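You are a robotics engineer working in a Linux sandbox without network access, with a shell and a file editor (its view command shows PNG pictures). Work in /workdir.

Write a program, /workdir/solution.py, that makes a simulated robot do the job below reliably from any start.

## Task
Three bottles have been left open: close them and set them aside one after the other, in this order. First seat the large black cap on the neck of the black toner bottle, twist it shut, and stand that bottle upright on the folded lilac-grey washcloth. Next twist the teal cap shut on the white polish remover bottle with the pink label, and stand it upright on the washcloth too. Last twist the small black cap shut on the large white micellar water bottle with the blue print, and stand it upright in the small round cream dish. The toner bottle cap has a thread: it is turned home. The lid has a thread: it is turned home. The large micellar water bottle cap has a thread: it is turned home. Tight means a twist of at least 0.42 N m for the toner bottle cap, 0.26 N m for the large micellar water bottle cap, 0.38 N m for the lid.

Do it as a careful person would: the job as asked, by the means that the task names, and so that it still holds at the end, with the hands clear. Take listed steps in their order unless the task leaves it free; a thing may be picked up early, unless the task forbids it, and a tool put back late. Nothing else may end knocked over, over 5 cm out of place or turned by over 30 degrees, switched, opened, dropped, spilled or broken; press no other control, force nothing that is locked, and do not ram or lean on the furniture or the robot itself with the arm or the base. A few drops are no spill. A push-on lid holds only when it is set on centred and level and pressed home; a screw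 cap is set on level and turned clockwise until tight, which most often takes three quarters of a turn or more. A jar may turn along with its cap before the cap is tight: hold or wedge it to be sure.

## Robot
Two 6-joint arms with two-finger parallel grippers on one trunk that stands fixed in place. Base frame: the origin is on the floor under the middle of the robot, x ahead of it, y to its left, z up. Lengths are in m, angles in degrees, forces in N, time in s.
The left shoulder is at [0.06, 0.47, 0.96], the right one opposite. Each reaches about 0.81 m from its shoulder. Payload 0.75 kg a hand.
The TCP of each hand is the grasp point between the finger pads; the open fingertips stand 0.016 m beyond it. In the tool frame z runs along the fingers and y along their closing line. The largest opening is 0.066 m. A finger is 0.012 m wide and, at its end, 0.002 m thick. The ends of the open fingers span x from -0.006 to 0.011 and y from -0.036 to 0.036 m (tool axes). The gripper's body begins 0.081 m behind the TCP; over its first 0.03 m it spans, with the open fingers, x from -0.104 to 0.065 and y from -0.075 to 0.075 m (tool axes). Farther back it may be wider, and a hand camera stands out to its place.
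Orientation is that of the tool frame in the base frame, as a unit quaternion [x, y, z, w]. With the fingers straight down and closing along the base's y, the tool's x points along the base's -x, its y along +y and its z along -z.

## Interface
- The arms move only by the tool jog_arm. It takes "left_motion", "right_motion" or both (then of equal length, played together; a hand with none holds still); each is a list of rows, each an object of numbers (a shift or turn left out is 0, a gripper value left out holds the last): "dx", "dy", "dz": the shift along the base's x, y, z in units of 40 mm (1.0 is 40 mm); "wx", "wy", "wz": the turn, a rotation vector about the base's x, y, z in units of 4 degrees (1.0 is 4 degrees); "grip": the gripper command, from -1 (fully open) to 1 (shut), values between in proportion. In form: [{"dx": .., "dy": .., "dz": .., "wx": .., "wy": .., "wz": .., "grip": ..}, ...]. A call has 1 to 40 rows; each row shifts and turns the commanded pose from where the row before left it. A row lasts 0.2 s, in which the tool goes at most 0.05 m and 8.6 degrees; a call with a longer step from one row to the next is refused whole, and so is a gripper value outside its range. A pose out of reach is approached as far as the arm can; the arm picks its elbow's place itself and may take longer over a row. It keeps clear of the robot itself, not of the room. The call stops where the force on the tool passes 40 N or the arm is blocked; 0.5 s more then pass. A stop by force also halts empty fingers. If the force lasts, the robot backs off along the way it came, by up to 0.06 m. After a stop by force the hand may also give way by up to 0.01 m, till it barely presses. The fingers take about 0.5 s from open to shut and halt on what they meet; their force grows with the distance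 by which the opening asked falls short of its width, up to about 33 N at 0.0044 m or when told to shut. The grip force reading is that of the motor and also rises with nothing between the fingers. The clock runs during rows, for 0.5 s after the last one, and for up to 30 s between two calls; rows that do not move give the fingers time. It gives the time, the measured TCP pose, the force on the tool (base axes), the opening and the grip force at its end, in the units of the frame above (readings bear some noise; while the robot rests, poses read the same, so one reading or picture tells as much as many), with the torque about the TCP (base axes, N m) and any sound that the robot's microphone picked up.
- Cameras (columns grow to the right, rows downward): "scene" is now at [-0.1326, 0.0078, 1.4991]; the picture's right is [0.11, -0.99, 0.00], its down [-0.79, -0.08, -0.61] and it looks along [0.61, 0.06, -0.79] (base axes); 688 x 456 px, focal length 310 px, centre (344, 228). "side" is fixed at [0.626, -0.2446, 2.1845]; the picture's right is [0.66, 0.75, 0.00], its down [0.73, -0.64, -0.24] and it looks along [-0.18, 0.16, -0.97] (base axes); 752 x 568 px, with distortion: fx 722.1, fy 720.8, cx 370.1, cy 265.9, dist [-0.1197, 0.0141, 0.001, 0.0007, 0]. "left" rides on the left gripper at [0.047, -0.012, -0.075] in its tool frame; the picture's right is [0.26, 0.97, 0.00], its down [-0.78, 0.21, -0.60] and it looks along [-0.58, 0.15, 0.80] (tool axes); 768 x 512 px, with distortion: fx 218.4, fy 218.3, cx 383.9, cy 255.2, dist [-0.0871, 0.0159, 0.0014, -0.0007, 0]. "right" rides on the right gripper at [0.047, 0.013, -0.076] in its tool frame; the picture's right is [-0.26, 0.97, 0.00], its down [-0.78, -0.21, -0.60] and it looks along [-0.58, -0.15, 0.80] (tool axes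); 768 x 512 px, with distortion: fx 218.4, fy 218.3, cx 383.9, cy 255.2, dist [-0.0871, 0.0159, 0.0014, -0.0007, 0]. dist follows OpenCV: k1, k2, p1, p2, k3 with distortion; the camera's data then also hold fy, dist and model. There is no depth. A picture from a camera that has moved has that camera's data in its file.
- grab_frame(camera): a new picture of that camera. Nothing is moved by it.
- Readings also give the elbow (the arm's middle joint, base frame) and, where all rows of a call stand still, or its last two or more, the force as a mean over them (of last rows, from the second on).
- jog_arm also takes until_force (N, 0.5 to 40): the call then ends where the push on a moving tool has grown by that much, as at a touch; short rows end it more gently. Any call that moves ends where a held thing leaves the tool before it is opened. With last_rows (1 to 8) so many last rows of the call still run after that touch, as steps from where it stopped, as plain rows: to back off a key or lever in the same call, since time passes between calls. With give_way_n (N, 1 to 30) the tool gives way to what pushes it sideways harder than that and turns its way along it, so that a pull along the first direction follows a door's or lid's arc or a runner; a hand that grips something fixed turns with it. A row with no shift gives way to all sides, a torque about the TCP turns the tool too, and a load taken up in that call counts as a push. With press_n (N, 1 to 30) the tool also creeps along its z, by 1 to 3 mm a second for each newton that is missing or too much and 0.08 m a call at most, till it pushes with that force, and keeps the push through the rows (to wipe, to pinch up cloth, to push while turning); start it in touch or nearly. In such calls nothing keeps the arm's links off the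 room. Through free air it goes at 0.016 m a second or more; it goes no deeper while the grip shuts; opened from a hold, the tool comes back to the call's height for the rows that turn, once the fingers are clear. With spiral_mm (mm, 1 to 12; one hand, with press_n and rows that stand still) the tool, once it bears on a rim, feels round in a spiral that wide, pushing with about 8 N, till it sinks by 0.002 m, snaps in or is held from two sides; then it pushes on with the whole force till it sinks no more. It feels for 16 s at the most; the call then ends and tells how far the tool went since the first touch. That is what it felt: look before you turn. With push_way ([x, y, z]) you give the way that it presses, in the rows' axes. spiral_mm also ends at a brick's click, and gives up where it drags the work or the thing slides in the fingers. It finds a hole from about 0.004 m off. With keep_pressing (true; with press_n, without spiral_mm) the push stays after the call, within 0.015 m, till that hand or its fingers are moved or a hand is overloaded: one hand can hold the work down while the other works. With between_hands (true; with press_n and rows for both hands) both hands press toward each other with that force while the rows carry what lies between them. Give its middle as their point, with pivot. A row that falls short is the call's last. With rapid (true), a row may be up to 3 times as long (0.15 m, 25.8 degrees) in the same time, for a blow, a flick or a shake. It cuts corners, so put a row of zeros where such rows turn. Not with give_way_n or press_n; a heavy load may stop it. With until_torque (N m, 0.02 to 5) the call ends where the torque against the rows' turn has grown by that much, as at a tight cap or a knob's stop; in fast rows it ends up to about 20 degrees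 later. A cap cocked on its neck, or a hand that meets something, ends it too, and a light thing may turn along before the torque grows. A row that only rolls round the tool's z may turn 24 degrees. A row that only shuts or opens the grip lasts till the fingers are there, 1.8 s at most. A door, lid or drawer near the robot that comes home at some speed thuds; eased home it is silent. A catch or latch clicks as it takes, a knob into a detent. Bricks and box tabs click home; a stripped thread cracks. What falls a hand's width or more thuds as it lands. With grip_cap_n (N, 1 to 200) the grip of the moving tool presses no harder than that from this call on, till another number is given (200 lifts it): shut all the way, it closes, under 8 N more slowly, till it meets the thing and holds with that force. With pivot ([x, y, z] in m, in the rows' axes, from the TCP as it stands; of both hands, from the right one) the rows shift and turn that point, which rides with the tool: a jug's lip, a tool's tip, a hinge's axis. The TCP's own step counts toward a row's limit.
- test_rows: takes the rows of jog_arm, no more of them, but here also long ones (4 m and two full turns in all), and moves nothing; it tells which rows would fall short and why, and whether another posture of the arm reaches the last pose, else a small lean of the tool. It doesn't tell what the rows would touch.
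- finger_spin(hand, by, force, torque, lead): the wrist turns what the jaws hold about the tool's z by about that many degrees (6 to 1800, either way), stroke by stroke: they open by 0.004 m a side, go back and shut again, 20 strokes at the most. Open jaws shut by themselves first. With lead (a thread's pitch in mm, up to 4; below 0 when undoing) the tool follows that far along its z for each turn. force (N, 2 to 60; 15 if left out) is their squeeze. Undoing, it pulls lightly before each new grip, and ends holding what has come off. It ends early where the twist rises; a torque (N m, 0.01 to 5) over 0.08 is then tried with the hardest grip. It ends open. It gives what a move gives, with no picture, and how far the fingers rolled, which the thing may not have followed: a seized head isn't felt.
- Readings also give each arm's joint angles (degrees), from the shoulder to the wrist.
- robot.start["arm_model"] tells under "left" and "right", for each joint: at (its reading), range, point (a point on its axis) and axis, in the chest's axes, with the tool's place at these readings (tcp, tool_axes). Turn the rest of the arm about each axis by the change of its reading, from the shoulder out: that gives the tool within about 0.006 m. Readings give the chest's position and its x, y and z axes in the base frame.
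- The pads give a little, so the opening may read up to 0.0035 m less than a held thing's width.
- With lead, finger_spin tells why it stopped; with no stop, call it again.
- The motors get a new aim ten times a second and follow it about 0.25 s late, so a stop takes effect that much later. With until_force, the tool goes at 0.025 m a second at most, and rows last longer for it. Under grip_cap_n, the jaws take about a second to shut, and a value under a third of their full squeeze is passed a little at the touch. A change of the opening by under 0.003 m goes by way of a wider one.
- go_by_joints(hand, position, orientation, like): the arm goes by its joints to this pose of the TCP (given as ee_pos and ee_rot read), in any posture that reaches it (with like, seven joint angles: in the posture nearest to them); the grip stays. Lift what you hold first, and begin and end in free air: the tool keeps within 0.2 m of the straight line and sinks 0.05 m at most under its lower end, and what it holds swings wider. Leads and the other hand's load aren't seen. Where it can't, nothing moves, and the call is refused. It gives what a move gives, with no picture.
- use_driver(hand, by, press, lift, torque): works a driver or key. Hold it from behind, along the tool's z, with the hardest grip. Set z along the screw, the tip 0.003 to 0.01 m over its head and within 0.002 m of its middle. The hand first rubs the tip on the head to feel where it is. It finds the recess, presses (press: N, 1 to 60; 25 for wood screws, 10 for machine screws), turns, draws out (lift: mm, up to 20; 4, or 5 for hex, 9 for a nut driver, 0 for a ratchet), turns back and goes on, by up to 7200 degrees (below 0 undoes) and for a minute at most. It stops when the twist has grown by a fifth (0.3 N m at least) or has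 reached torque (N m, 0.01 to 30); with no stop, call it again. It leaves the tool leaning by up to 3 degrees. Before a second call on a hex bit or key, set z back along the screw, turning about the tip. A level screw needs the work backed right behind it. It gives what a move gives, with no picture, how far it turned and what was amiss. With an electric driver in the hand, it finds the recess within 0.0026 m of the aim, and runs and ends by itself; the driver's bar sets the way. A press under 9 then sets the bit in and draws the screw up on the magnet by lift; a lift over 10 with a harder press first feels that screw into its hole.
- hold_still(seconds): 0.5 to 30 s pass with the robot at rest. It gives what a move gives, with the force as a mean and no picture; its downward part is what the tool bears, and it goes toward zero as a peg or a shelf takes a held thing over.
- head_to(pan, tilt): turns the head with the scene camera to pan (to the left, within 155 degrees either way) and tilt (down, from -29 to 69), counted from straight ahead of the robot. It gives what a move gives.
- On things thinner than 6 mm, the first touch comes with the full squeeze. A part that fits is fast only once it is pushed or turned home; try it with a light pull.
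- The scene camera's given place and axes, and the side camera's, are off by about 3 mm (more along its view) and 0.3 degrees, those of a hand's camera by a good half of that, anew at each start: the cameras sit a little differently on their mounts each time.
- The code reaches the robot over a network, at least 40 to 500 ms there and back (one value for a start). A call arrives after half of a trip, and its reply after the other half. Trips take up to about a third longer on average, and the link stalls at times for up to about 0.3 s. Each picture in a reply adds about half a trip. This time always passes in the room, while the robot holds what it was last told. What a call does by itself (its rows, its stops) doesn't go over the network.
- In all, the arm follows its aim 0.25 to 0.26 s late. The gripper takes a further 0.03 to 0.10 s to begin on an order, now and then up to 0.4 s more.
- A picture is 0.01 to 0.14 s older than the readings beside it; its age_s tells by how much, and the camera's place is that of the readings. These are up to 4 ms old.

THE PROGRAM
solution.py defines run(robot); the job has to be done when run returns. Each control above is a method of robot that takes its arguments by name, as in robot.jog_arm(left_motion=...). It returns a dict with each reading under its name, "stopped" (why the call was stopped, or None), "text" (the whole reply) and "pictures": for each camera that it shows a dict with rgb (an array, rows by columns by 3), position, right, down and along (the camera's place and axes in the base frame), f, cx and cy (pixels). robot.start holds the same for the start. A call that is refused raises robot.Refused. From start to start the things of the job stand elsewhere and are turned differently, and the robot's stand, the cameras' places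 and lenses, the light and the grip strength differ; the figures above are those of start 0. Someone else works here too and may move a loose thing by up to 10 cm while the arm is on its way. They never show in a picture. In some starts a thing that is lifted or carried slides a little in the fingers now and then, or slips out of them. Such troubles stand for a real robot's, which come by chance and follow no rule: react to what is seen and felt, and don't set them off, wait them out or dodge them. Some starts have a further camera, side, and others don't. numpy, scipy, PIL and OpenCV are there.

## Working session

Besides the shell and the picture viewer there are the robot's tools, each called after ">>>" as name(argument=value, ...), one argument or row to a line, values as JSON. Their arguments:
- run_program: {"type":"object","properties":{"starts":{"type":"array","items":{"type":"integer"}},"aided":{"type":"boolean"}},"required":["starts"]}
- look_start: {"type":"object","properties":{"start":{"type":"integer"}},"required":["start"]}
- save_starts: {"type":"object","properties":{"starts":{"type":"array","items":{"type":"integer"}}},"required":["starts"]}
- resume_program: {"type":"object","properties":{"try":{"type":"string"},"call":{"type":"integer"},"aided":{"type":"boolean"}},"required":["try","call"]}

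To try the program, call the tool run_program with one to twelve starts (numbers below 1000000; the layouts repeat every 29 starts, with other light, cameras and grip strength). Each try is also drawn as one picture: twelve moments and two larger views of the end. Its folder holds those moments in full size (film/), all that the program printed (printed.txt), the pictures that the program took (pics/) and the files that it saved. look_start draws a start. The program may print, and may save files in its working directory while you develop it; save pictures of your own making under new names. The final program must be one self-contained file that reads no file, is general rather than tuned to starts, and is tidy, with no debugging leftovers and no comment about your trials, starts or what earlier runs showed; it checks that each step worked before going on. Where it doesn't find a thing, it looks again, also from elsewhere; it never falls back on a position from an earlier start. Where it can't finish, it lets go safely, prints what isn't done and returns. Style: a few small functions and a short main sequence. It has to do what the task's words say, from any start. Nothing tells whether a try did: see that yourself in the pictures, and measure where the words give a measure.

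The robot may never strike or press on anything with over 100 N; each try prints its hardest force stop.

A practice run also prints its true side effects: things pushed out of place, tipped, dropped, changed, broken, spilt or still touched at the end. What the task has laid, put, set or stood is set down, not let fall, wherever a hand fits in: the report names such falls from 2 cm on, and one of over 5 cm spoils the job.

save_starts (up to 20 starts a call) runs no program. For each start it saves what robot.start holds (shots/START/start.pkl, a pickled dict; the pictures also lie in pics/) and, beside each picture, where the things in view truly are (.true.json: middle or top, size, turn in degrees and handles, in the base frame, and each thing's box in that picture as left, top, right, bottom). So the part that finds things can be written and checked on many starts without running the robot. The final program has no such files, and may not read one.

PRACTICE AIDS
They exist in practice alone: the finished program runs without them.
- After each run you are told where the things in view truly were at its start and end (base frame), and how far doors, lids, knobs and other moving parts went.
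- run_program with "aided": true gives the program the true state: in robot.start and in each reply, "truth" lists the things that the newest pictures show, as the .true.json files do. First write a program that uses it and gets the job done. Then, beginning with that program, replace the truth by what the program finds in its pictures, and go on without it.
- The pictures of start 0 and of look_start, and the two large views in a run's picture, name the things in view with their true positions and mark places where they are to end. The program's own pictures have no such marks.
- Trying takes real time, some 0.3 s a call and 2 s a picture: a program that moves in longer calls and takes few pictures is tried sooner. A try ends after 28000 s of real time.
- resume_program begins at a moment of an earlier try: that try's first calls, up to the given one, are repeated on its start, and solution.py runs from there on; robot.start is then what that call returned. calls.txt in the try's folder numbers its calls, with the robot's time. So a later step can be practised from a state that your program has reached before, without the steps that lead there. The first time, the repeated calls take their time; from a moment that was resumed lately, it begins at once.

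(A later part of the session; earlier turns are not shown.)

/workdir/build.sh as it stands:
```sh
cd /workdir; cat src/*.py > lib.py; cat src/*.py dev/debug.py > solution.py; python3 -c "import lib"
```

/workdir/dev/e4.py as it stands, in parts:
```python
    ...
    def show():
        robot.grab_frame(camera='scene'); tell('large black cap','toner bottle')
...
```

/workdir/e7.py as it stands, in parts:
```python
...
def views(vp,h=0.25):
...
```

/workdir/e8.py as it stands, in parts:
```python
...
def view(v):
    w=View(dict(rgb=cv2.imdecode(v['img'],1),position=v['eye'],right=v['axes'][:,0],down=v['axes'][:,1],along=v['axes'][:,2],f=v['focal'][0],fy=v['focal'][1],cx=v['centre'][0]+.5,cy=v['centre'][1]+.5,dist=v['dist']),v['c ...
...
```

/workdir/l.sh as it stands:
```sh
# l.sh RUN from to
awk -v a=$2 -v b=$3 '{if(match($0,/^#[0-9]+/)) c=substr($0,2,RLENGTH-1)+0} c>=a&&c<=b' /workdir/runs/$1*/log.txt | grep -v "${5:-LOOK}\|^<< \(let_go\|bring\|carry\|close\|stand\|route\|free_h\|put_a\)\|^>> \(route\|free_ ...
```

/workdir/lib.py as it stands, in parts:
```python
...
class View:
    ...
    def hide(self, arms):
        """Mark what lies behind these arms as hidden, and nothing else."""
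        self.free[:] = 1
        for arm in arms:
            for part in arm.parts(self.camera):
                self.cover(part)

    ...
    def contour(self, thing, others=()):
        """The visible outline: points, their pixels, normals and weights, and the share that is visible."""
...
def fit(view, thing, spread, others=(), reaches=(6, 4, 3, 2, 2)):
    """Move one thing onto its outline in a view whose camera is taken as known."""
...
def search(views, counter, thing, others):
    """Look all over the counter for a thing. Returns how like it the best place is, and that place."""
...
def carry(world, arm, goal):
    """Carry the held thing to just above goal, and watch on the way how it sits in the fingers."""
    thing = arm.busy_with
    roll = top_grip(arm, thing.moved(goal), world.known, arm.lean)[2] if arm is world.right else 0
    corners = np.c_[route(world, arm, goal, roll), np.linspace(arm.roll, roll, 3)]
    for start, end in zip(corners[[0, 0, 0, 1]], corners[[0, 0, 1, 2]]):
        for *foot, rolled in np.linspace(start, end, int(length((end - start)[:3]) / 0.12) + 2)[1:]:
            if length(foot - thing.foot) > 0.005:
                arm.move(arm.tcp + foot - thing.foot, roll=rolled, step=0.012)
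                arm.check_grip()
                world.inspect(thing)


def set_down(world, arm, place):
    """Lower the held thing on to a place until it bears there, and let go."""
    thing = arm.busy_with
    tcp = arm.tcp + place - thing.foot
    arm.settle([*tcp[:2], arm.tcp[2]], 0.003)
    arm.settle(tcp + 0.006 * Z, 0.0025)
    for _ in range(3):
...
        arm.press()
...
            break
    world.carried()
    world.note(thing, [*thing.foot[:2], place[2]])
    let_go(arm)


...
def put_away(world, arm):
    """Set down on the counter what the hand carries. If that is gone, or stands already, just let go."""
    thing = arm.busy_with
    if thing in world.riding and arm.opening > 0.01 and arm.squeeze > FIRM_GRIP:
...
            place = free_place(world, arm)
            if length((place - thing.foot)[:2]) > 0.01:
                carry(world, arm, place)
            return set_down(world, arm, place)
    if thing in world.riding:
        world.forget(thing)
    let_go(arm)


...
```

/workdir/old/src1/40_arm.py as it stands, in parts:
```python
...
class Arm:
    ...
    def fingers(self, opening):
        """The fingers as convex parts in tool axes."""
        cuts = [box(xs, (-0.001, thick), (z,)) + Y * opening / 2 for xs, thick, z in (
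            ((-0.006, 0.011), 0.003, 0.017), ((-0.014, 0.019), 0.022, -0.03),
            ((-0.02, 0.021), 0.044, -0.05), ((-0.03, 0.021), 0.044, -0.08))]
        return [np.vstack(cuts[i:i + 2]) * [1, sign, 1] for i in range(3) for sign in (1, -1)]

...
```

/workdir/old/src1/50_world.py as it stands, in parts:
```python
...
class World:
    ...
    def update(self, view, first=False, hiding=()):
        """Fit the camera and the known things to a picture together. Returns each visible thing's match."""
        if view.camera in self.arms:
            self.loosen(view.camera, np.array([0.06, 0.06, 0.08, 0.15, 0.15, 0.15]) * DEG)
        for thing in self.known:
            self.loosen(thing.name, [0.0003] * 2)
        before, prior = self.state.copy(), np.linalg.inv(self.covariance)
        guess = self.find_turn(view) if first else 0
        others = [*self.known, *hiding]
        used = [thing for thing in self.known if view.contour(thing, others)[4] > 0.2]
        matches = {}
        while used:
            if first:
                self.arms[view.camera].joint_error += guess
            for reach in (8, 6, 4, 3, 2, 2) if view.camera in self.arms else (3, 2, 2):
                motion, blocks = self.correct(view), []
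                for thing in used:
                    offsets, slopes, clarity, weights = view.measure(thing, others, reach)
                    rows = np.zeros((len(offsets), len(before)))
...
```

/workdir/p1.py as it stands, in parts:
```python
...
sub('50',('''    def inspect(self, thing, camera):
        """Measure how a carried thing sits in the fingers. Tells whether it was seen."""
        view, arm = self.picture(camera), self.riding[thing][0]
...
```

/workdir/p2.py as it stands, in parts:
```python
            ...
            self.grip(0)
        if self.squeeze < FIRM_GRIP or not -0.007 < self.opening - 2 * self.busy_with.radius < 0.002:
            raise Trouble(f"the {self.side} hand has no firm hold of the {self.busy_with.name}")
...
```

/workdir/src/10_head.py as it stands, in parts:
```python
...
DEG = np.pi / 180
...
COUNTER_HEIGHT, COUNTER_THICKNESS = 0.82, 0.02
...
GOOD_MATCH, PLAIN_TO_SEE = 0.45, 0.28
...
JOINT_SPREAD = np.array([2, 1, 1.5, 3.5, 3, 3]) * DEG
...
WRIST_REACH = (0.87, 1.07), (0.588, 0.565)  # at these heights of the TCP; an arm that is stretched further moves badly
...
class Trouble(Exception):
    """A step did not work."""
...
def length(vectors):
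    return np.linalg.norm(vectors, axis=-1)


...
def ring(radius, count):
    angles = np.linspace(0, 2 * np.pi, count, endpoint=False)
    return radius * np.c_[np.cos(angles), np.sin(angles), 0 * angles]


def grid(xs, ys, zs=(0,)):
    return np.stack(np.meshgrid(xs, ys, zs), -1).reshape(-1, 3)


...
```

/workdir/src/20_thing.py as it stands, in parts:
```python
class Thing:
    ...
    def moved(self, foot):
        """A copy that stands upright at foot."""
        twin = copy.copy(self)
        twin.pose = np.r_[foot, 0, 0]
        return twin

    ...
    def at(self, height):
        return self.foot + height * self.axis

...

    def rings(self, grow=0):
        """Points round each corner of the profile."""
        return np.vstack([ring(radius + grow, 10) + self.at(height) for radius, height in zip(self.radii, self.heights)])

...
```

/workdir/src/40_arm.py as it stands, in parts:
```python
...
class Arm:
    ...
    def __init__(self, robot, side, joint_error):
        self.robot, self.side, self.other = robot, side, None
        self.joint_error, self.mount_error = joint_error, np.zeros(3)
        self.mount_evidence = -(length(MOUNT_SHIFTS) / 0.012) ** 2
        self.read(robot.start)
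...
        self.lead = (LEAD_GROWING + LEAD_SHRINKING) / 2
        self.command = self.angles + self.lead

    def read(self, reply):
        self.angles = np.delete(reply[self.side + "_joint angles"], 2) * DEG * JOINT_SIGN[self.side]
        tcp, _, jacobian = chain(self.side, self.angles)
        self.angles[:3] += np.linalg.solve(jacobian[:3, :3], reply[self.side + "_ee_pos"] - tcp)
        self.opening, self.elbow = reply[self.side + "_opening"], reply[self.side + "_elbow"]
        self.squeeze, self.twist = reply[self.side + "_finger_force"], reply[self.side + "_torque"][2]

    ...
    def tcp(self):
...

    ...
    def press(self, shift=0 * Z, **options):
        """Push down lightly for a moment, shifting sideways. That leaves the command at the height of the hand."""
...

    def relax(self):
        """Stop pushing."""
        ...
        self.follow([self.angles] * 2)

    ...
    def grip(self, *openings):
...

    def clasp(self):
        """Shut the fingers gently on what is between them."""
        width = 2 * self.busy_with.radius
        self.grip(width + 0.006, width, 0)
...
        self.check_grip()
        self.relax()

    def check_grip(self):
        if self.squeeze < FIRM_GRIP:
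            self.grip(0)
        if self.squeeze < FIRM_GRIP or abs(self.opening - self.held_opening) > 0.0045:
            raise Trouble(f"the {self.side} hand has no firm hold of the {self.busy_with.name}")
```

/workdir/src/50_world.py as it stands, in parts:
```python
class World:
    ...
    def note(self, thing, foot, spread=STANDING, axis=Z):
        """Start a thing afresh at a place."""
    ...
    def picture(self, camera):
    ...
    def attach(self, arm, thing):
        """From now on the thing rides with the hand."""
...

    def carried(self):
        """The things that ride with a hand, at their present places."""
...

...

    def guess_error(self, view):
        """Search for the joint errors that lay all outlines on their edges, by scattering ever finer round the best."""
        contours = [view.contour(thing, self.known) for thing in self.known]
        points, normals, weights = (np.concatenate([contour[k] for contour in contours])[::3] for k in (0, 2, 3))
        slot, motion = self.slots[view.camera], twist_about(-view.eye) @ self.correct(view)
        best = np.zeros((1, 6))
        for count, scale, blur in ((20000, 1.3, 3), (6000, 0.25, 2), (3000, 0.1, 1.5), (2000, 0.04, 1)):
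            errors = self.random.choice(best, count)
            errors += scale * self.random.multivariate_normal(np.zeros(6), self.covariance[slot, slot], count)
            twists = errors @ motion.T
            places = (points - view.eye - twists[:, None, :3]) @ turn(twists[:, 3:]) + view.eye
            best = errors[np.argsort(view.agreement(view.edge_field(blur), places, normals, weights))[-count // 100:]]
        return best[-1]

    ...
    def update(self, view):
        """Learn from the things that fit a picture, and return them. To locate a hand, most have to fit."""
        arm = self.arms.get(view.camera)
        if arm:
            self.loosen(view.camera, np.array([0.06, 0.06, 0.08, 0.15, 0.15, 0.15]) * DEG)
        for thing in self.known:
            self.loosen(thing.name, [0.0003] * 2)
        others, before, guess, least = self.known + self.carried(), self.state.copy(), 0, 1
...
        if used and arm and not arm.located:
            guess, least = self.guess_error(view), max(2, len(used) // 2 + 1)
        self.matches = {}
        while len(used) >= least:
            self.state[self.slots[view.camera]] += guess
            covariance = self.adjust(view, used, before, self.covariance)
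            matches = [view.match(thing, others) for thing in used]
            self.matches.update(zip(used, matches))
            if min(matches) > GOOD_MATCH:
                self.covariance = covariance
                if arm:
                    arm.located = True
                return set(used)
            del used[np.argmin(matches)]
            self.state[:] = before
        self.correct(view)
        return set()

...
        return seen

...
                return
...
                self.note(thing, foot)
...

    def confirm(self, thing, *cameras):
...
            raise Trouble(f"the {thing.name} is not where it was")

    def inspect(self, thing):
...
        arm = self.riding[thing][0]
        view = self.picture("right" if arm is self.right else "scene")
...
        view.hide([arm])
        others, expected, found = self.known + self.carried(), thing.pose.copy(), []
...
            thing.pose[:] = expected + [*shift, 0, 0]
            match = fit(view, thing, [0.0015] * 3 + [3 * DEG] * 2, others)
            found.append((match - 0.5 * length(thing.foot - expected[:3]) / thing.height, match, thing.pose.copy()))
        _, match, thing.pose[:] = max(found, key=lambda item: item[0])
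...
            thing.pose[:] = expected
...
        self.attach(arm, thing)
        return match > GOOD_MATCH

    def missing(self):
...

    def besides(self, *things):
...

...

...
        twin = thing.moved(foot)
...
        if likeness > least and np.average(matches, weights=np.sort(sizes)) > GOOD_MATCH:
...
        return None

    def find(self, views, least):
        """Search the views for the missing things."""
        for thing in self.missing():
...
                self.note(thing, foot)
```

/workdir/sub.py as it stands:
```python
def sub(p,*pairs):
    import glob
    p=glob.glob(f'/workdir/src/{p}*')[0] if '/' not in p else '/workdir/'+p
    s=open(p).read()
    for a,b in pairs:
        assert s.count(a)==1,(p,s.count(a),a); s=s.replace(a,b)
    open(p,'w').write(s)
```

```bash
cd /workdir && grep -c "def notice" src/50_world.py; python3 - <<'EOF'
from sub import sub
sub('20',('''    def rings(self, grow=0):''','''    def held_between(self, opening):
        """The least and the greatest height at which fingers with this opening can be holding it."""
        heights = np.arange(0.005, self.height, 0.001)
        misfit = np.abs(2 * np.interp(heights, self.heights, self.radii) - PAD_GIVE - opening)
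        heights = heights[misfit < misfit.min() + 0.003]
        return np.array([heights.min(), heights.max() + FINGERTIP])

    def rings(self, grow=0):'''))
sub('10',("HAND_LENGTH, FULL_OPENING = 0.1997, 0.066","HAND_LENGTH, FINGERTIP, FULL_OPENING, PAD_GIVE = 0.1997, 0.016, 0.066, 0.002"))
sub('40',('''        self.grip(width + 0.006, width, 0)
        self.check_grip()
        self.relax()
''','''        self.grip(width + 0.006, width, 0)
        self.held_opening = width - PAD_GIVE
        self.check_grip()
        self.relax()
'''),
('''not -0.007 < self.opening - 2 * self.busy_with.radius < 0.002:''','''abs(self.opening - self.held_opening) > 0.0045:'''),
("self.lean, self.busy_with, self.located = 0, None, False","self.lean, self.busy_with, self.held_opening, self.located = 0, None, 0, False"))
sub('50',('''    def look(self, *cameras):
        """Take pictures and learn from them. Returns the things that are seen where they should be."""
        return {thing for camera in cameras for thing in self.update(self.picture(camera))}

    def confirm(self, thing, *cameras):
        if not any(thing in self.look(camera) for camera in cameras):
''','''    def check(self, view):
        """Learn from a picture, and return the things that are seen where they should be."""
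        seen = self.update(view)
        if view.camera in self.arms and not self.arms[view.camera].located:
            raise Trouble(f"the {view.camera} hand's camera does not tell where that hand is")
        for thing in self.in_view(view):
            if thing not in seen and not thing.closed:
                self.trace(thing, view)
        return seen

    def trace(self, thing, view):
        """Search for a thing that fails to show. If it turns up elsewhere, the plan no longer holds."""
        for source in (self.picture("scene"), view):
            foot = self.locate(thing, [source], 0.2 * 0.75 ** len(thing.marks))
            if foot is not None and length(foot - thing.foot) < 0.015:
                return
            if foot is not None and length(foot - thing.foot) < 0.13:
                self.note(thing, foot)
                raise Trouble(f"the {thing.name} has been moved")

    def confirm(self, thing, *cameras):
        if not any(thing in self.check(self.picture(camera)) for camera in cameras):
'''),
('''        self.update(view)
        view.hide([arm])
        others, expected, found = self.known + self.carried(), thing.pose.copy(), []
        for shift in np.r_[grid([0], [0], -np.arange(0, 0.45 * thing.height, 0.005)), ring(0.002, 4)]:
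''','''        self.check(view)
        view.hide([arm])
        others, expected, found = self.known + self.carried(), thing.pose.copy(), []
        least, most = np.maximum(0, thing.held_between(arm.opening) - (arm.tcp - thing.foot) @ thing.axis)
        for shift in np.r_[grid([0], [0], -np.arange(least, most + 0.001, 0.005)), ring(0.002, 4) - least * Z]:
'''),
('''        if match > GOOD_MATCH:
            self.attach(arm, thing)
        self.carried()
        return match > GOOD_MATCH
''','''        if match <= GOOD_MATCH:
            thing.pose[:] = expected
            thing.pose[2] -= max(least, min(most, expected[2] - COUNTER_HEIGHT)) if least else 0
        self.attach(arm, thing)
        return match > GOOD_MATCH
'''),
('''        """Measure how a carried thing sits in the fingers. Tells whether it was seen."""''','''        """Measure how a carried thing sits in the fingers, and tell whether it was seen.
        If only the opening shows that it has slid, it is taken to hang as low as it can."""'''),
('''        used = [thing for thing in self.known if view.contour(thing, others)[4] > 0.2]
''','''        used = self.in_view(view)
'''),
('''    def guess_error(self, view):''','''    def in_view(self, view):
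        return [thing for thing in self.known if view.contour(thing, self.known + self.carried())[4] > 0.2]

    def guess_error(self, view):'''))
s=open('src/50_world.py').read()
s=s[:s.index('    def find(self, views')]+'''    def locate(self, thing, views, least):
        """Where the views show a thing, if the best place is like it enough and its outline fits there."""
        others = self.besides(thing) + self.carried()
        likeness, foot = search(views, self.counter, thing, others)
        twin = thing.moved(foot)
        sizes = np.sqrt([view.contour(twin, others)[3].sum() for view in views]) + 1e-9
        matches = [fit(views[i], twin, [0.006, 0.006, 0.001, DEG, DEG], others) for i in np.argsort(sizes)]
        if likeness > least and np.average(matches, weights=np.sort(sizes)) > GOOD_MATCH:
            return np.array([*twin.at(thing.height / 2)[:2], COUNTER_HEIGHT])
        return None

    def find(self, views, least):
        """Search the views for the missing things."""
        for thing in self.missing():
            foot = self.locate(thing, views, least)
            if foot is not None:
                self.note(thing, foot)


'''
open('src/50_world.py','w').write(s)
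sub('70',('''        if not arm.located:
            raise Trouble(f"the {arm.side} hand's camera does not tell where that hand is")
''',''),
('''    arm.press()
    world.carried()
''','''    for _ in range(3):
        height = arm.tcp[2]
        arm.press()
        if height - arm.tcp[2] < 0.02:
            break
    world.carried()
'''),
('''        world.inspect(thing)
        if thing.foot[2] > COUNTER_HEIGHT + 0.003:
''','''        arm.held_opening = arm.opening
        if not world.inspect(thing) or abs(thing.foot[2] - COUNTER_HEIGHT) > 0.003:
'''))
EOF
sh build.sh; grep -n "" runs/029_start110/calls.txt | sed -n '208,211p' | cut -c1-120; ls runs/029_start110/world* runs/029_start104/world* | tr '\n' ' '; sh l.sh 028_start13 107 116 170;  sh l.sh 029_start110 110 116 170
```

```text
0
208:208 321.7 s grab_frame
209:209 324.7 s jog_arm
210:210 324.8 s grab_frame
211:211 326.6 s jog_arm
runs/029_start104/world_005.pkl runs/029_start104/world_014.pkl runs/029_start104/world_041.pkl runs/029_start104/world_060.pkl runs/029_start104/world_083.pkl runs/029_start104/world_092.pkl runs/029_start104/world_148.pkl runs/029_start104/world_167.pkl runs/029_start104/world_168.pkl runs/029_start104/world_172.pkl runs/029_start104/world_174.pkl runs/029_start104/world_196.pkl runs/029_start104/world_210.pkl runs/029_start104/world_229.pkl runs/029_start104/world_238.pkl runs/029_start104/world_291.pkl runs/029_start104/world_308.pkl runs/029_start104/world_318.pkl runs/029_start104/world_343.pkl runs/029_start104/world_358.pkl runs/029_start104/world_372.pkl runs/029_start104/world_381.pkl runs/029_start110/world_005.pkl runs/029_start110/world_014.pkl runs/029_start110/world_042.pkl runs/029_start110/world_061.pkl runs/029_start110/world_085.pkl runs/029_start110/world_094.pkl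 runs/029_start110/world_111.pkl runs/029_start110/world_124.pkl runs/029_start110/world_183.pkl runs/029_start110/world_204.pkl runs/029_start110/world_209.pkl runs/029_start110/world_211.pkl runs/029_start110/world_213.pkl runs/029_start110/world_215.pkl runs/029_start110/world_217.pkl runs/029_start110/world_219.pkl runs/029_start110/world_221.pkl runs/029_start110/world_223.pkl runs/029_start110/world_225.pkl runs/029_start110/world_227.pkl runs/029_start110/world_229.pkl runs/029_start110/world_231.pkl 
#107 213s R4g p [.5031 -.1254 .9015] F [16.2 10.7 .3] T.0 o .047 32.5 q [2.5 66.2 -.4]
#108 214s R2 p [.503 -.1254 .9014] F [15.7 11.8 3.8] T.04 o .047 33.0 q [2.5 66.1 -.4] miss [-.1 . -.1]
<< take #108 | pol [.5026 -.1184 .82 ] err[-.4 1.6 .5] yaw -112 tilt 0 z[.82 .953]
>> carry #108 polish remover bottle
#109 216s R4 p [.5023 -.1255 .9395] F [-1.6 -.5 -7.5] T.03 o .0371 .3 q [2.5 72.8 -.3] miss [-.5 -.4 -2. ]
#110 217s R2g p [.5028 -.1243 .9479] F [-1.2 -.9 -4.0] T.02 o .025 33.1 q [2.6 72.9 -.3]
!! carry #110 the right hand has no firm hold of the polish remover bottle
!! work_on #110 the right hand has no firm hold of the polish remover bottle
>> free_hands #110
#111 218s L1 p [.5013 .4578 1.0258] F [-13.1 -1.3 -.4] T.03 o .0658 .1 q [-.3 -35.9 -.2] miss [-.2 -1.6 .5]
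>> put_away #111 polish remover bottle
 HELD polish remover bottle True .79 [26.5 1.1 125.7] [-.234 -.013 -.972] foot [.502 -.1161 .8208] err[-.6 1.8 .2] yaw -118 tilt 2 z[.82 .954]
>> let_go #112 polish remover bottle
#113 221s R2 p [.5033 -.1238 .9496] F [9.4 6.8 3.1] T.01 o .0232 33.0 q [2.6 72.8 -.3] miss [.4 .5 1.2]
#114 223s R4g p [.5034 -.1236 .9497] F [9.1 6.5 1.5] T.01 o .0656 .1 q [2.6 72.7 -.3]
#115 225s R5 p [.5038 -.1213 1.0406] F [23.0 17.7 7.9] T.0 o .0656 .1 q [2.5 79.6 -.2] miss [.4 2. 1.7]
#116 228s R10 p [.2427 -.3497 1.1066] F [7.4 5.9 6.6] T.03 o .0656 .1 q [2.4 99.0 .4] miss [-3.4 -.9 7.3]
>> survey #116


#110 178s R2 p [.4539 -.1308 .9024] F [7.1 5.9 -.4] T.02 o .0471 32.7 q [1.2 79.2 .2] miss [-.1 -.1 .2]
<< pick_up #110 | pol [.4583 -.1299 .82 ] err[4.3 -1. -.5] yaw -107 tilt 0 z[.82 .954]
>> carry #110 polish remover bottle
#111 180s R4 p [.4552 -.1305 .9481] F [7.2 5.3 -.7] T.06 o .0251 29.3 q [.9 86.3 .1] miss [1.2 .2 7.1]
!! carry #111 the right hand has no firm hold of the polish remover bottle
!! work_on #111 the right hand has no firm hold of the polish remover bottle
>> free_hands #111
#112 181s L1 p [.4992 .4712 1.015] F [-12.4 3.0 -1.7] T-.1 o .066 .0 q [.1 -32.4 -1.1] miss [-.6 3.3 2.4]
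>> put_away #112 polish remover bottle
 HELD polish remover bottle True .77 [2.5 -.4 131.8] [-.02 .002 -1. ] foot [.4585 -.1309 .818 ] err[3.8 -1.3 -2.5] yaw -94 tilt 1 z[.82 .953]
>> let_go #113 polish remover bottle
#114 183s R2 p [.4558 -.1294 .9508] F [-2.7 -3.0 -.9] T.0 o .0223 27.2 q [1.0 86.0 .1] miss [.5 1. 2.3]
#115 185s R4g p [.4552 -.1301 .9511] F [-6.4 -5.7 -3.0] T.0 o .066 .0 q [1.0 86.3 .1]
#116 186s R5 p [.4568 -.1306 1.041] F [19.8 18.0 8.7] T.01 o .066 .0 q [1.1 92.1 .0] miss [1.4 -.7 2.8]
```

>>> run_program(
  starts=[104,110,113,114,115,116,117,118,119,120,121,122],
  aided=true,
)

```text
start 104: the program ran to its end; ended at 595 s after 350 calls; force stops 0; side effects: none; picture: runs/030_start104/film.png
truly, at the start (base frame, m): toner bottle middle [0.33, -0.103, 0.898], turned -82.0 degrees; washcloth middle [0.554, 0.212, 0.825], its own corners [[0.618, 0.357, 0.823], [0.403, 0.177, 0.823], [0.405, 0.171, 0.829], [0.62, 0.351, 0.829]], 53% lying open; polish remover bottle middle [0.457, -0.09, 0.886], turned 139.0 degrees; large micellar water bottle middle [0.472, -0.204, 0.887], turned 59.0 degrees; trinket dish middle [0.422, 0.037, 0.837], turned -45.0 degrees; toner bottle cap middle [0.269, -0.042, 0.84], turned -135.0 degrees; lid middle [0.311, 0.0, 0.829], turned -135.0 degrees; large micellar water bottle cap middle [0.361, -0.035, 0.829], turned -135.0 degrees
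truly, at the end (base frame, m): toner bottle middle [0.596, 0.236, 0.906], turned -41.0 degrees; washcloth middle [0.554, 0.212, 0.825], its own corners [[0.618, 0.357, 0.823], [0.403, 0.177, 0.823], [0.406, 0.171, 0.829], [0.62, 0.351, 0.829]], 52% lying open; polish remover bottle middle [0.533, 0.18, 0.895], turned 175.0 degrees; large micellar water bottle middle [0.426, 0.037, 0.892], turned 77.0 degrees; trinket dish middle [0.422, 0.037, 0.837], turned -45.0 degrees; toner bottle cap middle [0.597, 0.236, 0.99], turned 113.0 degrees; lid middle [0.532, 0.18, 0.956], turned 87.0 degrees; door knob middle [0.534, -0.555, 0.977], turned to -0.0 degrees (shut 0.0, open 50.0); room door middle [0.309, -0.781, 1.029], turned to 0.0 degrees (shut 0.0, open 92.0); large micellar water bottle cap middle [0.426, 0.037, 0.954], turned 84.0 degrees
truly, parts that move: door knob turns from 0 (shut) to 50 (open) degrees: -0 at the start, -0 to -0 on the way, -0 at the end; room door turns from 0 (shut) to 92 (open) degrees: 0 at the start, 0 to 0 on the way, 0 at the end; cold tap turns from 0 (shut) to 120 (open) degrees: 0 at the start, 0 to 0 on the way, 0 at the end; hot tap turns from 0 (shut) to 120 (open) degrees: 0 at the start, 0 to 0 on the way, 0 at the end; floss box lid turns from 0 (shut) to 110 (open) degrees: -0 at the start, -0 to -0 on the way, -0 at the end
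Trouble: the left hand has no firm hold of the polish remover bottle
Trouble: the right hand has no firm hold of the micellar water bottle

start 110: the program ran to its end; ended at 593 s after 364 calls; force stops 0; side effects: none; picture: runs/030_start110/film.png
truly, at the start (base frame, m): toner bottle middle [0.361, -0.141, 0.898], turned 55.0 degrees; washcloth middle [0.589, 0.177, 0.825], its own corners [[0.654, 0.322, 0.823], [0.438, 0.142, 0.823], [0.441, 0.136, 0.829], [0.656, 0.316, 0.829]], 53% lying open; polish remover bottle middle [0.455, -0.129, 0.886], turned -107.0 degrees; large micellar water bottle middle [0.513, -0.278, 0.887], turned 135.0 degrees; trinket dish middle [0.445, 0.007, 0.837], turned -135.0 degrees; toner bottle cap middle [0.304, -0.078, 0.84], turned -135.0 degrees; lid middle [0.346, -0.035, 0.829], turned -135.0 degrees; large micellar water bottle cap middle [0.396, -0.071, 0.829], turned -135.0 degrees; door knob middle [0.57, -0.591, 0.977], turned to -0.0 degrees (shut 0.0, open 50.0)
truly, at the end (base frame, m): toner bottle middle [0.616, 0.204, 0.906], turned 93.0 degrees; washcloth middle [0.589, 0.177, 0.825], its own corners [[0.654, 0.322, 0.823], [0.439, 0.142, 0.823], [0.441, 0.136, 0.829], [0.656, 0.316, 0.829]], 53% lying open; polish remover bottle middle [0.558, 0.147, 0.895], turned -69.0 degrees; large micellar water bottle middle [0.444, 0.003, 0.892], turned 168.0 degrees; trinket dish middle [0.446, 0.007, 0.837], turned -135.0 degrees; toner bottle cap middle [0.617, 0.204, 0.99], turned 109.0 degrees; lid middle [0.557, 0.146, 0.956], turned -155.0 degrees; door knob middle [0.57, -0.591, 0.977], turned to -0.0 degrees (shut 0.0, open 50.0); large micellar water bottle cap middle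 [0.444, 0.003, 0.954], turned 113.0 degrees
truly, parts that move: door knob turns from 0 (shut) to 50 (open) degrees: -0 at the start, -0 to -0 on the way, -0 at the end; cold tap turns from 0 (shut) to 120 (open) degrees: 0 at the start, 0 to 0 on the way, 0 at the end; hot tap turns from 0 (shut) to 120 (open) degrees: 0 at the start, 0 to 0 on the way, 0 at the end
Trouble: the large black cap did not screw home

start 113: the program ran to its end; ended at 648 s after 427 calls; force stops 0; side effects: none; picture: runs/030_start113/film.png
truly, at the start (base frame, m): toner bottle middle [0.342, -0.133, 0.898], turned -95.0 degrees; washcloth middle [0.589, 0.177, 0.825], its own corners [[0.654, 0.322, 0.823], [0.438, 0.142, 0.823], [0.441, 0.136, 0.829], [0.656, 0.316, 0.829]], 53% lying open; polish remover bottle middle [0.498, -0.143, 0.886], turned -122.0 degrees; large micellar water bottle middle [0.515, -0.252, 0.887], turned -174.0 degrees; trinket dish middle [0.419, 0.036, 0.837], turned -46.0 degrees; lid middle [0.346, -0.035, 0.829], turned -135.0 degrees; toner bottle cap middle [0.304, -0.078, 0.84], turned -135.0 degrees; large micellar water bottle cap middle [0.396, -0.071, 0.829], turned -135.0 degrees
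truly, at the end (base frame, m): toner bottle middle [0.624, 0.207, 0.906], turned -62.0 degrees; washcloth middle [0.589, 0.177, 0.825], its own corners [[0.654, 0.322, 0.823], [0.439, 0.142, 0.823], [0.441, 0.136, 0.829], [0.656, 0.316, 0.829]], 53% lying open; polish remover bottle middle [0.56, 0.151, 0.895], turned -93.0 degrees; large micellar water bottle middle [0.419, 0.034, 0.892], turned -147.0 degrees; trinket dish middle [0.419, 0.036, 0.837], turned -46.0 degrees; toner bottle cap middle [0.624, 0.208, 0.99], turned 105.0 degrees; lid middle [0.559, 0.151, 0.956], turned 174.0 degrees; door knob middle [0.57, -0.591, 0.977], turned to -0.0 degrees (shut 0.0, open 50.0); large micellar water bottle cap middle [0.419, 0.034, 0.954], turned 100.0 degrees
truly, parts that move: door knob turns from 0 (shut) to 50 (open) degrees: -0 at the start, -0 to -0 on the way, -0 at the end; cold tap turns from 0 (shut) to 120 (open) degrees: 0 at the start, 0 to 0 on the way, 0 at the end; hot tap turns from 0 (shut) to 120 (open) degrees: 0 at the start, 0 to 0 on the way, 0 at the end; floss box lid turns from 0 (shut) to 110 (open) degrees: -0 at the start, -0 to -0 on the way, -0 at the end
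Trouble: the place for the toner bottle has moved
Trouble: the right hand has no firm hold of the polish remover bottle

start 114: the program ran to its end; ended at 483 s after 284 calls; force stops 0; side effects: none; picture: runs/030_start114/film.png
truly, at the start (base frame, m): toner bottle middle [0.368, -0.101, 0.898], turned 113.0 degrees; washcloth middle [0.625, 0.212, 0.825], its own corners [[0.689, 0.357, 0.823], [0.474, 0.177, 0.823], [0.476, 0.171, 0.829], [0.691, 0.351, 0.829]], 53% lying open; polish remover bottle middle [0.46, -0.088, 0.886], turned -159.0 degrees; large micellar water bottle middle [0.494, -0.219, 0.887], turned -20.0 degrees; trinket dish middle [0.462, 0.05, 0.837], turned -134.0 degrees; toner bottle cap middle [0.339, -0.042, 0.84], turned -135.0 degrees; lid middle [0.382, 0.0, 0.829], turned -135.0 degrees; large micellar water bottle cap middle [0.431, -0.035, 0.829], turned -135.0 degrees
truly, at the end (base frame, m): toner bottle middle [0.661, 0.243, 0.906], turned 152.0 degrees; washcloth middle [0.625, 0.212, 0.825], its own corners [[0.689, 0.357, 0.823], [0.474, 0.178, 0.823], [0.477, 0.172, 0.829], [0.691, 0.351, 0.829]], 52% lying open; polish remover bottle middle [0.598, 0.187, 0.895], turned -129.0 degrees; large micellar water bottle middle [0.463, 0.05, 0.892], turned 2.0 degrees; trinket dish middle [0.462, 0.049, 0.837], turned -134.0 degrees; toner bottle cap middle [0.661, 0.244, 0.99], turned 117.0 degrees; lid middle [0.597, 0.188, 0.956], turned 177.0 degrees; door knob middle [0.605, -0.555, 0.977], turned to -0.0 degrees (shut 0.0, open 50.0); large micellar water bottle cap middle [0.463, 0.05, 0.954], turned 98.0 degrees
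truly, parts that move: door knob turns from 0 (shut) to 50 (open) degrees: -0 at the start, -0 to -0 on the way, -0 at the end; cold tap turns from 0 (shut) to 120 (open) degrees: 0 at the start, 0 to 0 on the way, 0 at the end; latch bolt slides from 0 (shut) to 13 (open) mm: -0 at the start, -0 to -0 on the way, -0 at the end; hot tap turns from 0 (shut) to 120 (open) degrees: 0 at the start, 0 to 0 on the way, 0 at the end; floss box lid turns from 0 (shut) to 110 (open) degrees: -0 at the start, -0 to -0 on the way, -0 at the end

start 115: the program ran to its end; ended at 471 s after 300 calls; force stops 0; side effects: none; picture: runs/030_start115/film.png
truly, at the start (base frame, m): toner bottle middle [0.356, -0.197, 0.898], turned 52.0 degrees; washcloth middle [0.554, 0.141, 0.825], its own corners [[0.618, 0.286, 0.823], [0.403, 0.107, 0.823], [0.405, 0.1, 0.829], [0.62, 0.28, 0.829]], 53% lying open; polish remover bottle middle [0.43, -0.175, 0.886], turned -49.0 degrees; large micellar water bottle middle [0.48, -0.319, 0.887], turned -30.0 degrees; trinket dish middle [0.438, -0.03, 0.837], turned 36.0 degrees; lid middle [0.311, -0.071, 0.829], turned -135.0 degrees; toner bottle cap middle [0.269, -0.113, 0.84], turned -135.0 degrees; latch bolt middle [0.574, -0.585, 0.977], slid to -0.0 (shut 0.0, open 0.013); door knob middle [0.534, -0.626, 0.977], turned to -0.0 degrees (shut 0.0, open 50.0); large micellar water bottle cap middle [0.361, -0.106, 0.829], turned -135.0 degrees; room door middle [0.309, -0.852, 1.029], turned to 0.0 degrees (shut 0.0, open 92.0)
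truly, at the end (base frame, m): toner bottle middle [0.59, 0.168, 0.906], turned 89.0 degrees; washcloth middle [0.554, 0.141, 0.825], its own corners [[0.618, 0.286, 0.823], [0.403, 0.107, 0.823], [0.406, 0.101, 0.829], [0.62, 0.28, 0.829]], 53% lying open; polish remover bottle middle [0.517, 0.113, 0.895], turned -18.0 degrees; large micellar water bottle middle [0.439, -0.029, 0.892], turned -4.0 degrees; trinket dish middle [0.438, -0.03, 0.837], turned 36.0 degrees; toner bottle cap middle [0.589, 0.17, 0.99], turned 135.0 degrees; lid middle [0.517, 0.113, 0.956], turned 77.0 degrees; large micellar water bottle cap middle [0.439, -0.029, 0.954], turned 47.0 degrees; door knob middle [0.534, -0.626, 0.977], turned to -0.0 degrees (shut 0.0, open 50.0); fitness watch middle [0.657, 0.835, 0.829], turned -75.0 degrees
truly, parts that move: latch bolt slides from 0 (shut) to 13 (open) mm: -0 at the start, -0 to -0 on the way, -0 at the end; door knob turns from 0 (shut) to 50 (open) degrees: -0 at the start, -0 to -0 on the way, -0 at the end; room door turns from 0 (shut) to 92 (open) degrees: 0 at the start, 0 to 0 on the way, 0 at the end; cold tap turns from 0 (shut) to 120 (open) degrees: 0 at the start, 0 to 0 on the way, 0 at the end; hot tap turns from 0 (shut) to 120 (open) degrees: 0 at the start, 0 to 0 on the way, 0 at the end; floss box lid turns from 0 (shut) to 110 (open) degrees: -0 at the start, -0 to -0 on the way, -0 at the end

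start 116: the program ran to its end; ended at 497 s after 278 calls; force stops 0; side effects: none; picture: runs/030_start116/film.png
truly, at the start (base frame, m): toner bottle middle [0.4, -0.158, 0.898], turned 88.0 degrees; washcloth middle [0.589, 0.177, 0.825], its own corners [[0.654, 0.322, 0.823], [0.438, 0.142, 0.823], [0.441, 0.136, 0.829], [0.656, 0.316, 0.829]], 53% lying open; polish remover bottle middle [0.511, -0.196, 0.886], turned -155.0 degrees; large micellar water bottle middle [0.528, -0.327, 0.887], turned 59.0 degrees; trinket dish middle [0.45, -0.017, 0.837], turned -53.0 degrees; lid middle [0.346, -0.035, 0.829], turned -135.0 degrees; toner bottle cap middle [0.304, -0.078, 0.84], turned -135.0 degrees; large micellar water bottle cap middle [0.396, -0.071, 0.829], turned -135.0 degrees; door knob middle [0.57, -0.591, 0.977], turned to -0.0 degrees (shut 0.0, open 50.0)
truly, at the end (base frame, m): toner bottle middle [0.626, 0.197, 0.906], turned 121.0 degrees; washcloth middle [0.589, 0.177, 0.825], its own corners [[0.654, 0.322, 0.823], [0.439, 0.142, 0.823], [0.441, 0.136, 0.829], [0.656, 0.316, 0.829]], 52% lying open; polish remover bottle middle [0.558, 0.149, 0.895], turned -119.0 degrees; large micellar water bottle middle [0.451, -0.019, 0.892], turned 94.0 degrees; trinket dish middle [0.45, -0.017, 0.837], turned -53.0 degrees; toner bottle cap middle [0.626, 0.197, 0.99], turned 132.0 degrees; lid middle [0.557, 0.149, 0.956], turned -160.0 degrees; large micellar water bottle cap middle [0.451, -0.019, 0.954], turned 96.0 degrees; door knob middle [0.57, -0.591, 0.977], turned to -0.0 degrees (shut 0.0, open 50.0)
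truly, parts that move: door knob turns from 0 (shut) to 50 (open) degrees: -0 at the start, -0 to -0 on the way, -0 at the end; cold tap turns from 0 (shut) to 120 (open) degrees: 0 at the start, 0 to 0 on the way, 0 at the end; hot tap turns from 0 (shut) to 120 (open) degrees: 0 at the start, 0 to 0 on the way, 0 at the end; floss box lid turns from 0 (shut) to 110 (open) degrees: -0 at the start, -0 to -0 on the way, -0 at the end; latch bolt slides from 0 (shut) to 13 (open) mm: -0 at the start, -0 to -0 on the way, -0 at the end

start 117: the program ran to its end; ended at 492 s after 322 calls; force stops 0; side effects: none; picture: runs/030_start117/film.png
truly, at the start (base frame, m): toner bottle middle [0.414, -0.221, 0.898], turned -47.0 degrees; washcloth middle [0.625, 0.141, 0.825], its own corners [[0.689, 0.286, 0.823], [0.474, 0.107, 0.823], [0.476, 0.1, 0.829], [0.691, 0.28, 0.829]], 53% lying open; polish remover bottle middle [0.584, -0.242, 0.886], turned 46.0 degrees; large micellar water bottle middle [0.544, -0.327, 0.887], turned -2.0 degrees; trinket dish middle [0.457, -0.004, 0.837], turned 96.0 degrees; toner bottle cap middle [0.339, -0.113, 0.84], turned -135.0 degrees; lid middle [0.382, -0.071, 0.829], turned -135.0 degrees; large micellar water bottle cap middle [0.431, -0.106, 0.829], turned -135.0 degrees; latch bolt middle [0.645, -0.585, 0.977], slid to -0.0 (shut 0.0, open 0.013); door knob middle [0.605, -0.626, 0.977], turned to -0.0 degrees (shut 0.0, open 50.0)
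truly, at the end (base frame, m): toner bottle middle [0.658, 0.173, 0.906], turned -8.0 degrees; washcloth middle [0.625, 0.141, 0.825], its own corners [[0.689, 0.286, 0.823], [0.474, 0.107, 0.823], [0.476, 0.101, 0.829], [0.691, 0.28, 0.829]], 53% lying open; polish remover bottle middle [0.598, 0.119, 0.895], turned 87.0 degrees; large micellar water bottle middle [0.458, -0.002, 0.892], turned 46.0 degrees; trinket dish middle [0.458, -0.004, 0.837], turned 96.0 degrees; toner bottle cap middle [0.659, 0.172, 0.99], turned 92.0 degrees; lid middle [0.598, 0.119, 0.956], turned -82.0 degrees; large micellar water bottle cap middle [0.458, -0.002, 0.954], turned -156.0 degrees
truly, parts that move: latch bolt slides from 0 (shut) to 13 (open) mm: -0 at the start, -0 to -0 on the way, -0 at the end; door knob turns from 0 (shut) to 50 (open) degrees: -0 at the start, -0 to -0 on the way, -0 at the end; cold tap turns from 0 (shut) to 120 (open) degrees: 0 at the start, 0 to 0 on the way, 0 at the end; hot tap turns from 0 (shut) to 120 (open) degrees: 0 at the start, 0 to 0 on the way, 0 at the end; floss box lid turns from 0 (shut) to 110 (open) degrees: -0 at the start, -0 to -0 on the way, -0 at the end

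start 118: the program ran to its end; ended at 521 s after 302 calls; force stops 0; side effects: none; picture: runs/030_start118/film.png
truly, at the start (base frame, m): toner bottle middle [0.332, -0.162, 0.898], turned -173.0 degrees; washcloth middle [0.554, 0.141, 0.825], its own corners [[0.618, 0.287, 0.823], [0.403, 0.107, 0.823], [0.405, 0.101, 0.829], [0.62, 0.28, 0.829]], 53% lying open; polish remover bottle middle [0.432, -0.186, 0.886], turned -140.0 degrees; large micellar water bottle middle [0.483, -0.322, 0.887], turned -123.0 degrees; trinket dish middle [0.385, -0.015, 0.837], turned 132.0 degrees; door knob middle [0.534, -0.626, 0.977], turned to -0.0 degrees (shut 0.0, open 50.0); large micellar water bottle cap middle [0.361, -0.106, 0.829], turned -135.0 degrees; toner bottle cap middle [0.269, -0.113, 0.84], turned -135.0 degrees; lid middle [0.311, -0.071, 0.829], turned -135.0 degrees
truly, at the end (base frame, m): toner bottle middle [0.596, 0.162, 0.906], turned -139.0 degrees; washcloth middle [0.554, 0.141, 0.825], its own corners [[0.618, 0.287, 0.823], [0.403, 0.107, 0.823], [0.406, 0.101, 0.829], [0.62, 0.28, 0.829]], 53% lying open; polish remover bottle middle [0.524, 0.118, 0.895], turned -105.0 degrees; large micellar water bottle middle [0.388, -0.013, 0.892], turned -93.0 degrees; trinket dish middle [0.385, -0.015, 0.837], turned 132.0 degrees; toner bottle cap middle [0.597, 0.162, 0.99], turned 90.0 degrees; lid middle [0.524, 0.118, 0.956], turned 170.0 degrees; large micellar water bottle cap middle [0.388, -0.013, 0.954], turned 101.0 degrees; door knob middle [0.534, -0.626, 0.977], turned to -0.0 degrees (shut 0.0, open 50.0); fitness watch middle [0.657, 0.835, 0.829], turned -75.0 degrees
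truly, parts that move: door knob turns from 0 (shut) to 50 (open) degrees: -0 at the start, -0 to -0 on the way, -0 at the end; cold tap turns from 0 (shut) to 120 (open) degrees: 0 at the start, 0 to 0 on the way, 0 at the end; hot tap turns from 0 (shut) to 120 (open) degrees: 0 at the start, 0 to 0 on the way, 0 at the end; floss box lid turns from 0 (shut) to 110 (open) degrees: -0 at the start, -0 to -0 on the way, -0 at the end

start 119: the program ran to its end; ended at 583 s after 312 calls; force stops 0; side effects: none; picture: runs/030_start119/film.png
truly, at the start (base frame, m): toner bottle middle [0.351, -0.132, 0.898], turned -162.0 degrees; washcloth middle [0.589, 0.177, 0.825], its own corners [[0.654, 0.322, 0.823], [0.438, 0.142, 0.823], [0.441, 0.136, 0.829], [0.656, 0.316, 0.829]], 53% lying open; polish remover bottle middle [0.485, -0.14, 0.886], turned -108.0 degrees; large micellar water bottle middle [0.527, -0.291, 0.887], turned -171.0 degrees; trinket dish middle [0.435, 0.022, 0.837], turned -84.0 degrees; toner bottle cap middle [0.304, -0.078, 0.84], turned -135.0 degrees; lid middle [0.346, -0.035, 0.829], turned -135.0 degrees; large micellar water bottle cap middle [0.396, -0.071, 0.829], turned -135.0 degrees; door knob middle [0.57, -0.591, 0.977], turned to -0.0 degrees (shut 0.0, open 50.0)
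truly, at the end (base frame, m): toner bottle middle [0.632, 0.209, 0.906], turned -126.0 degrees; washcloth middle [0.589, 0.177, 0.825], its own corners [[0.654, 0.322, 0.823], [0.439, 0.142, 0.823], [0.441, 0.136, 0.829], [0.656, 0.316, 0.829]], 52% lying open; polish remover bottle middle [0.568, 0.149, 0.895], turned -68.0 degrees; large micellar water bottle middle [0.441, 0.02, 0.892], turned -139.0 degrees; trinket dish middle [0.435, 0.022, 0.837], turned -84.0 degrees; toner bottle cap middle [0.632, 0.209, 0.99], turned 112.0 degrees; lid middle [0.568, 0.149, 0.956], turned -154.0 degrees; door knob middle [0.57, -0.591, 0.977], turned to -0.0 degrees (shut 0.0, open 50.0); large micellar water bottle cap middle [0.441, 0.02, 0.954], turned 96.0 degrees
truly, parts that move: door knob turns from 0 (shut) to 50 (open) degrees: -0 at the start, -0 to -0 on the way, -0 at the end; cold tap turns from 0 (shut) to 120 (open) degrees: 0 at the start, 0 to 0 on the way, 0 at the end; hot tap turns from 0 (shut) to 120 (open) degrees: 0 at the start, 0 to 0 on the way, 0 at the end; floss box lid turns from 0 (shut) to 110 (open) degrees: -0 at the start, -0 to -0 on the way, -0 at the end

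start 120: the program ran to its end; ended at 508 s after 323 calls; force stops 0; side effects: none; picture: runs/030_start120/film.png
truly, at the start (base frame, m): toner bottle middle [0.317, -0.163, 0.898], turned 54.0 degrees; washcloth middle [0.554, 0.141, 0.825], its own corners [[0.618, 0.286, 0.823], [0.403, 0.107, 0.823], [0.405, 0.1, 0.829], [0.62, 0.28, 0.829]], 53% lying open; polish remover bottle middle [0.461, -0.198, 0.886], turned 0.0 degrees; large micellar water bottle middle [0.501, -0.285, 0.887], turned -134.0 degrees; trinket dish middle [0.388, -0.001, 0.837], turned 81.0 degrees; lid middle [0.311, -0.071, 0.829], turned -135.0 degrees; toner bottle cap middle [0.269, -0.113, 0.84], turned -135.0 degrees; large micellar water bottle cap middle [0.361, -0.106, 0.829], turned -135.0 degrees
truly, at the end (base frame, m): toner bottle middle [0.589, 0.167, 0.906], turned 83.0 degrees; washcloth middle [0.555, 0.141, 0.825], its own corners [[0.618, 0.286, 0.823], [0.405, 0.106, 0.823], [0.407, 0.1, 0.829], [0.62, 0.28, 0.829]], 52% lying open; polish remover bottle middle [0.518, 0.111, 0.895], turned -2.0 degrees; large micellar water bottle middle [0.389, -0.003, 0.892], turned -85.0 degrees; trinket dish middle [0.388, -0.001, 0.837], turned 81.0 degrees; toner bottle cap middle [0.59, 0.167, 0.99], turned 102.0 degrees; lid middle [0.518, 0.11, 0.956], turned 161.0 degrees; large micellar water bottle cap middle [0.389, -0.003, 0.954], turned -151.0 degrees; door knob middle [0.534, -0.626, 0.977], turned to -0.0 degrees (shut 0.0, open 50.0); fitness watch middle [0.657, 0.835, 0.829], turned -75.0 degrees
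truly, parts that move: door knob turns from 0 (shut) to 50 (open) degrees: -0 at the start, -0 to -0 on the way, -0 at the end; cold tap turns from 0 (shut) to 120 (open) degrees: 0 at the start, 0 to 0 on the way, 0 at the end; hot tap turns from 0 (shut) to 120 (open) degrees: 0 at the start, 0 to 0 on the way, 0 at the end; floss box lid turns from 0 (shut) to 110 (open) degrees: -0 at the start, -0 to -0 on the way, -0 at the end

start 121: the program ran to its end; ended at 610 s after 345 calls; force stops 0; side effects: none; picture: runs/030_start121/film.png
truly, at the start (base frame, m): toner bottle middle [0.389, -0.182, 0.898], turned 45.0 degrees; washcloth middle [0.625, 0.141, 0.825], its own corners [[0.689, 0.286, 0.823], [0.474, 0.107, 0.823], [0.476, 0.1, 0.829], [0.691, 0.28, 0.829]], 53% lying open; polish remover bottle middle [0.505, -0.137, 0.886], turned 150.0 degrees; large micellar water bottle middle [0.491, -0.286, 0.887], turned 157.0 degrees; trinket dish middle [0.469, -0.018, 0.837], turned -7.0 degrees; toner bottle cap middle [0.339, -0.113, 0.84], turned -135.0 degrees; lid middle [0.382, -0.071, 0.829], turned -135.0 degrees; large micellar water bottle cap middle [0.431, -0.106, 0.829], turned -135.0 degrees
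truly, at the end (base frame, m): toner bottle middle [0.664, 0.163, 0.906], turned 81.0 degrees; washcloth middle [0.625, 0.141, 0.825], its own corners [[0.689, 0.286, 0.823], [0.475, 0.106, 0.823], [0.477, 0.1, 0.829], [0.691, 0.28, 0.829]], 53% lying open; polish remover bottle middle [0.599, 0.113, 0.895], turned 179.0 degrees; large micellar water bottle middle [0.472, -0.017, 0.892], turned -176.0 degrees; trinket dish middle [0.469, -0.018, 0.837], turned -7.0 degrees; toner bottle cap middle [0.665, 0.163, 0.99], turned 108.0 degrees; lid middle [0.599, 0.114, 0.956], turned -156.0 degrees; large micellar water bottle cap middle [0.472, -0.017, 0.954], turned 82.0 degrees
truly, parts that move: door knob turns from 0 (shut) to 50 (open) degrees: -0 at the start, -0 to -0 on the way, -0 at the end; cold tap turns from 0 (shut) to 120 (open) degrees: 0 at the start, 0 to 0 on the way, 0 at the end; hot tap turns from 0 (shut) to 120 (open) degrees: 0 at the start, 0 to 0 on the way, 0 at the end; floss box lid turns from 0 (shut) to 110 (open) degrees: -0 at the start, -0 to -0 on the way, -0 at the end; latch bolt slides from 0 (shut) to 13 (open) mm: -0 at the start, -0 to -0 on the way, -0 at the end
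Trouble: the place for the toner bottle has moved

start 122: the program ran to its end; ended at 529 s after 304 calls; force stops 0; side effects: none; picture: runs/030_start122/film.png
truly, at the start (base frame, m): toner bottle middle [0.372, -0.168, 0.898], turned 67.0 degrees; washcloth middle [0.589, 0.177, 0.825], its own corners [[0.654, 0.322, 0.823], [0.438, 0.142, 0.823], [0.441, 0.136, 0.829], [0.656, 0.316, 0.829]], 53% lying open; polish remover bottle middle [0.506, -0.206, 0.886], turned -23.0 degrees; large micellar water bottle middle [0.542, -0.317, 0.887], turned -107.0 degrees; trinket dish middle [0.458, -0.018, 0.837], turned 37.0 degrees; toner bottle cap middle [0.304, -0.078, 0.84], turned -135.0 degrees; lid middle [0.346, -0.035, 0.829], turned -135.0 degrees; large micellar water bottle cap middle [0.396, -0.071, 0.829], turned -135.0 degrees; door knob middle [0.57, -0.591, 0.977], turned to -0.0 degrees (shut 0.0, open 50.0)
truly, at the end (base frame, m): toner bottle middle [0.628, 0.211, 0.906], turned 101.0 degrees; washcloth middle [0.59, 0.177, 0.825], its own corners [[0.654, 0.322, 0.823], [0.439, 0.142, 0.823], [0.441, 0.136, 0.829], [0.656, 0.316, 0.829]], 53% lying open; polish remover bottle middle [0.563, 0.148, 0.895], turned 20.0 degrees; large micellar water bottle middle [0.461, -0.019, 0.892], turned -72.0 degrees; trinket dish middle [0.458, -0.018, 0.837], turned 37.0 degrees; toner bottle cap middle [0.628, 0.21, 0.99], turned 122.0 degrees; lid middle [0.563, 0.148, 0.956], turned -150.0 degrees; door knob middle [0.57, -0.591, 0.977], turned to -0.0 degrees (shut 0.0, open 50.0); large micellar water bottle cap middle [0.461, -0.019, 0.954], turned 95.0 degrees
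truly, parts that move: door knob turns from 0 (shut) to 50 (open) degrees: -0 at the start, -0 to -0 on the way, -0 at the end; cold tap turns from 0 (shut) to 120 (open) degrees: 0 at the start, 0 to 0 on the way, 0 at the end; hot tap turns from 0 (shut) to 120 (open) degrees: 0 at the start, 0 to 0 on the way, 0 at the end; floss box lid turns from 0 (shut) to 110 (open) degrees: -0 at the start, -0 to -0 on the way, -0 at the end
```

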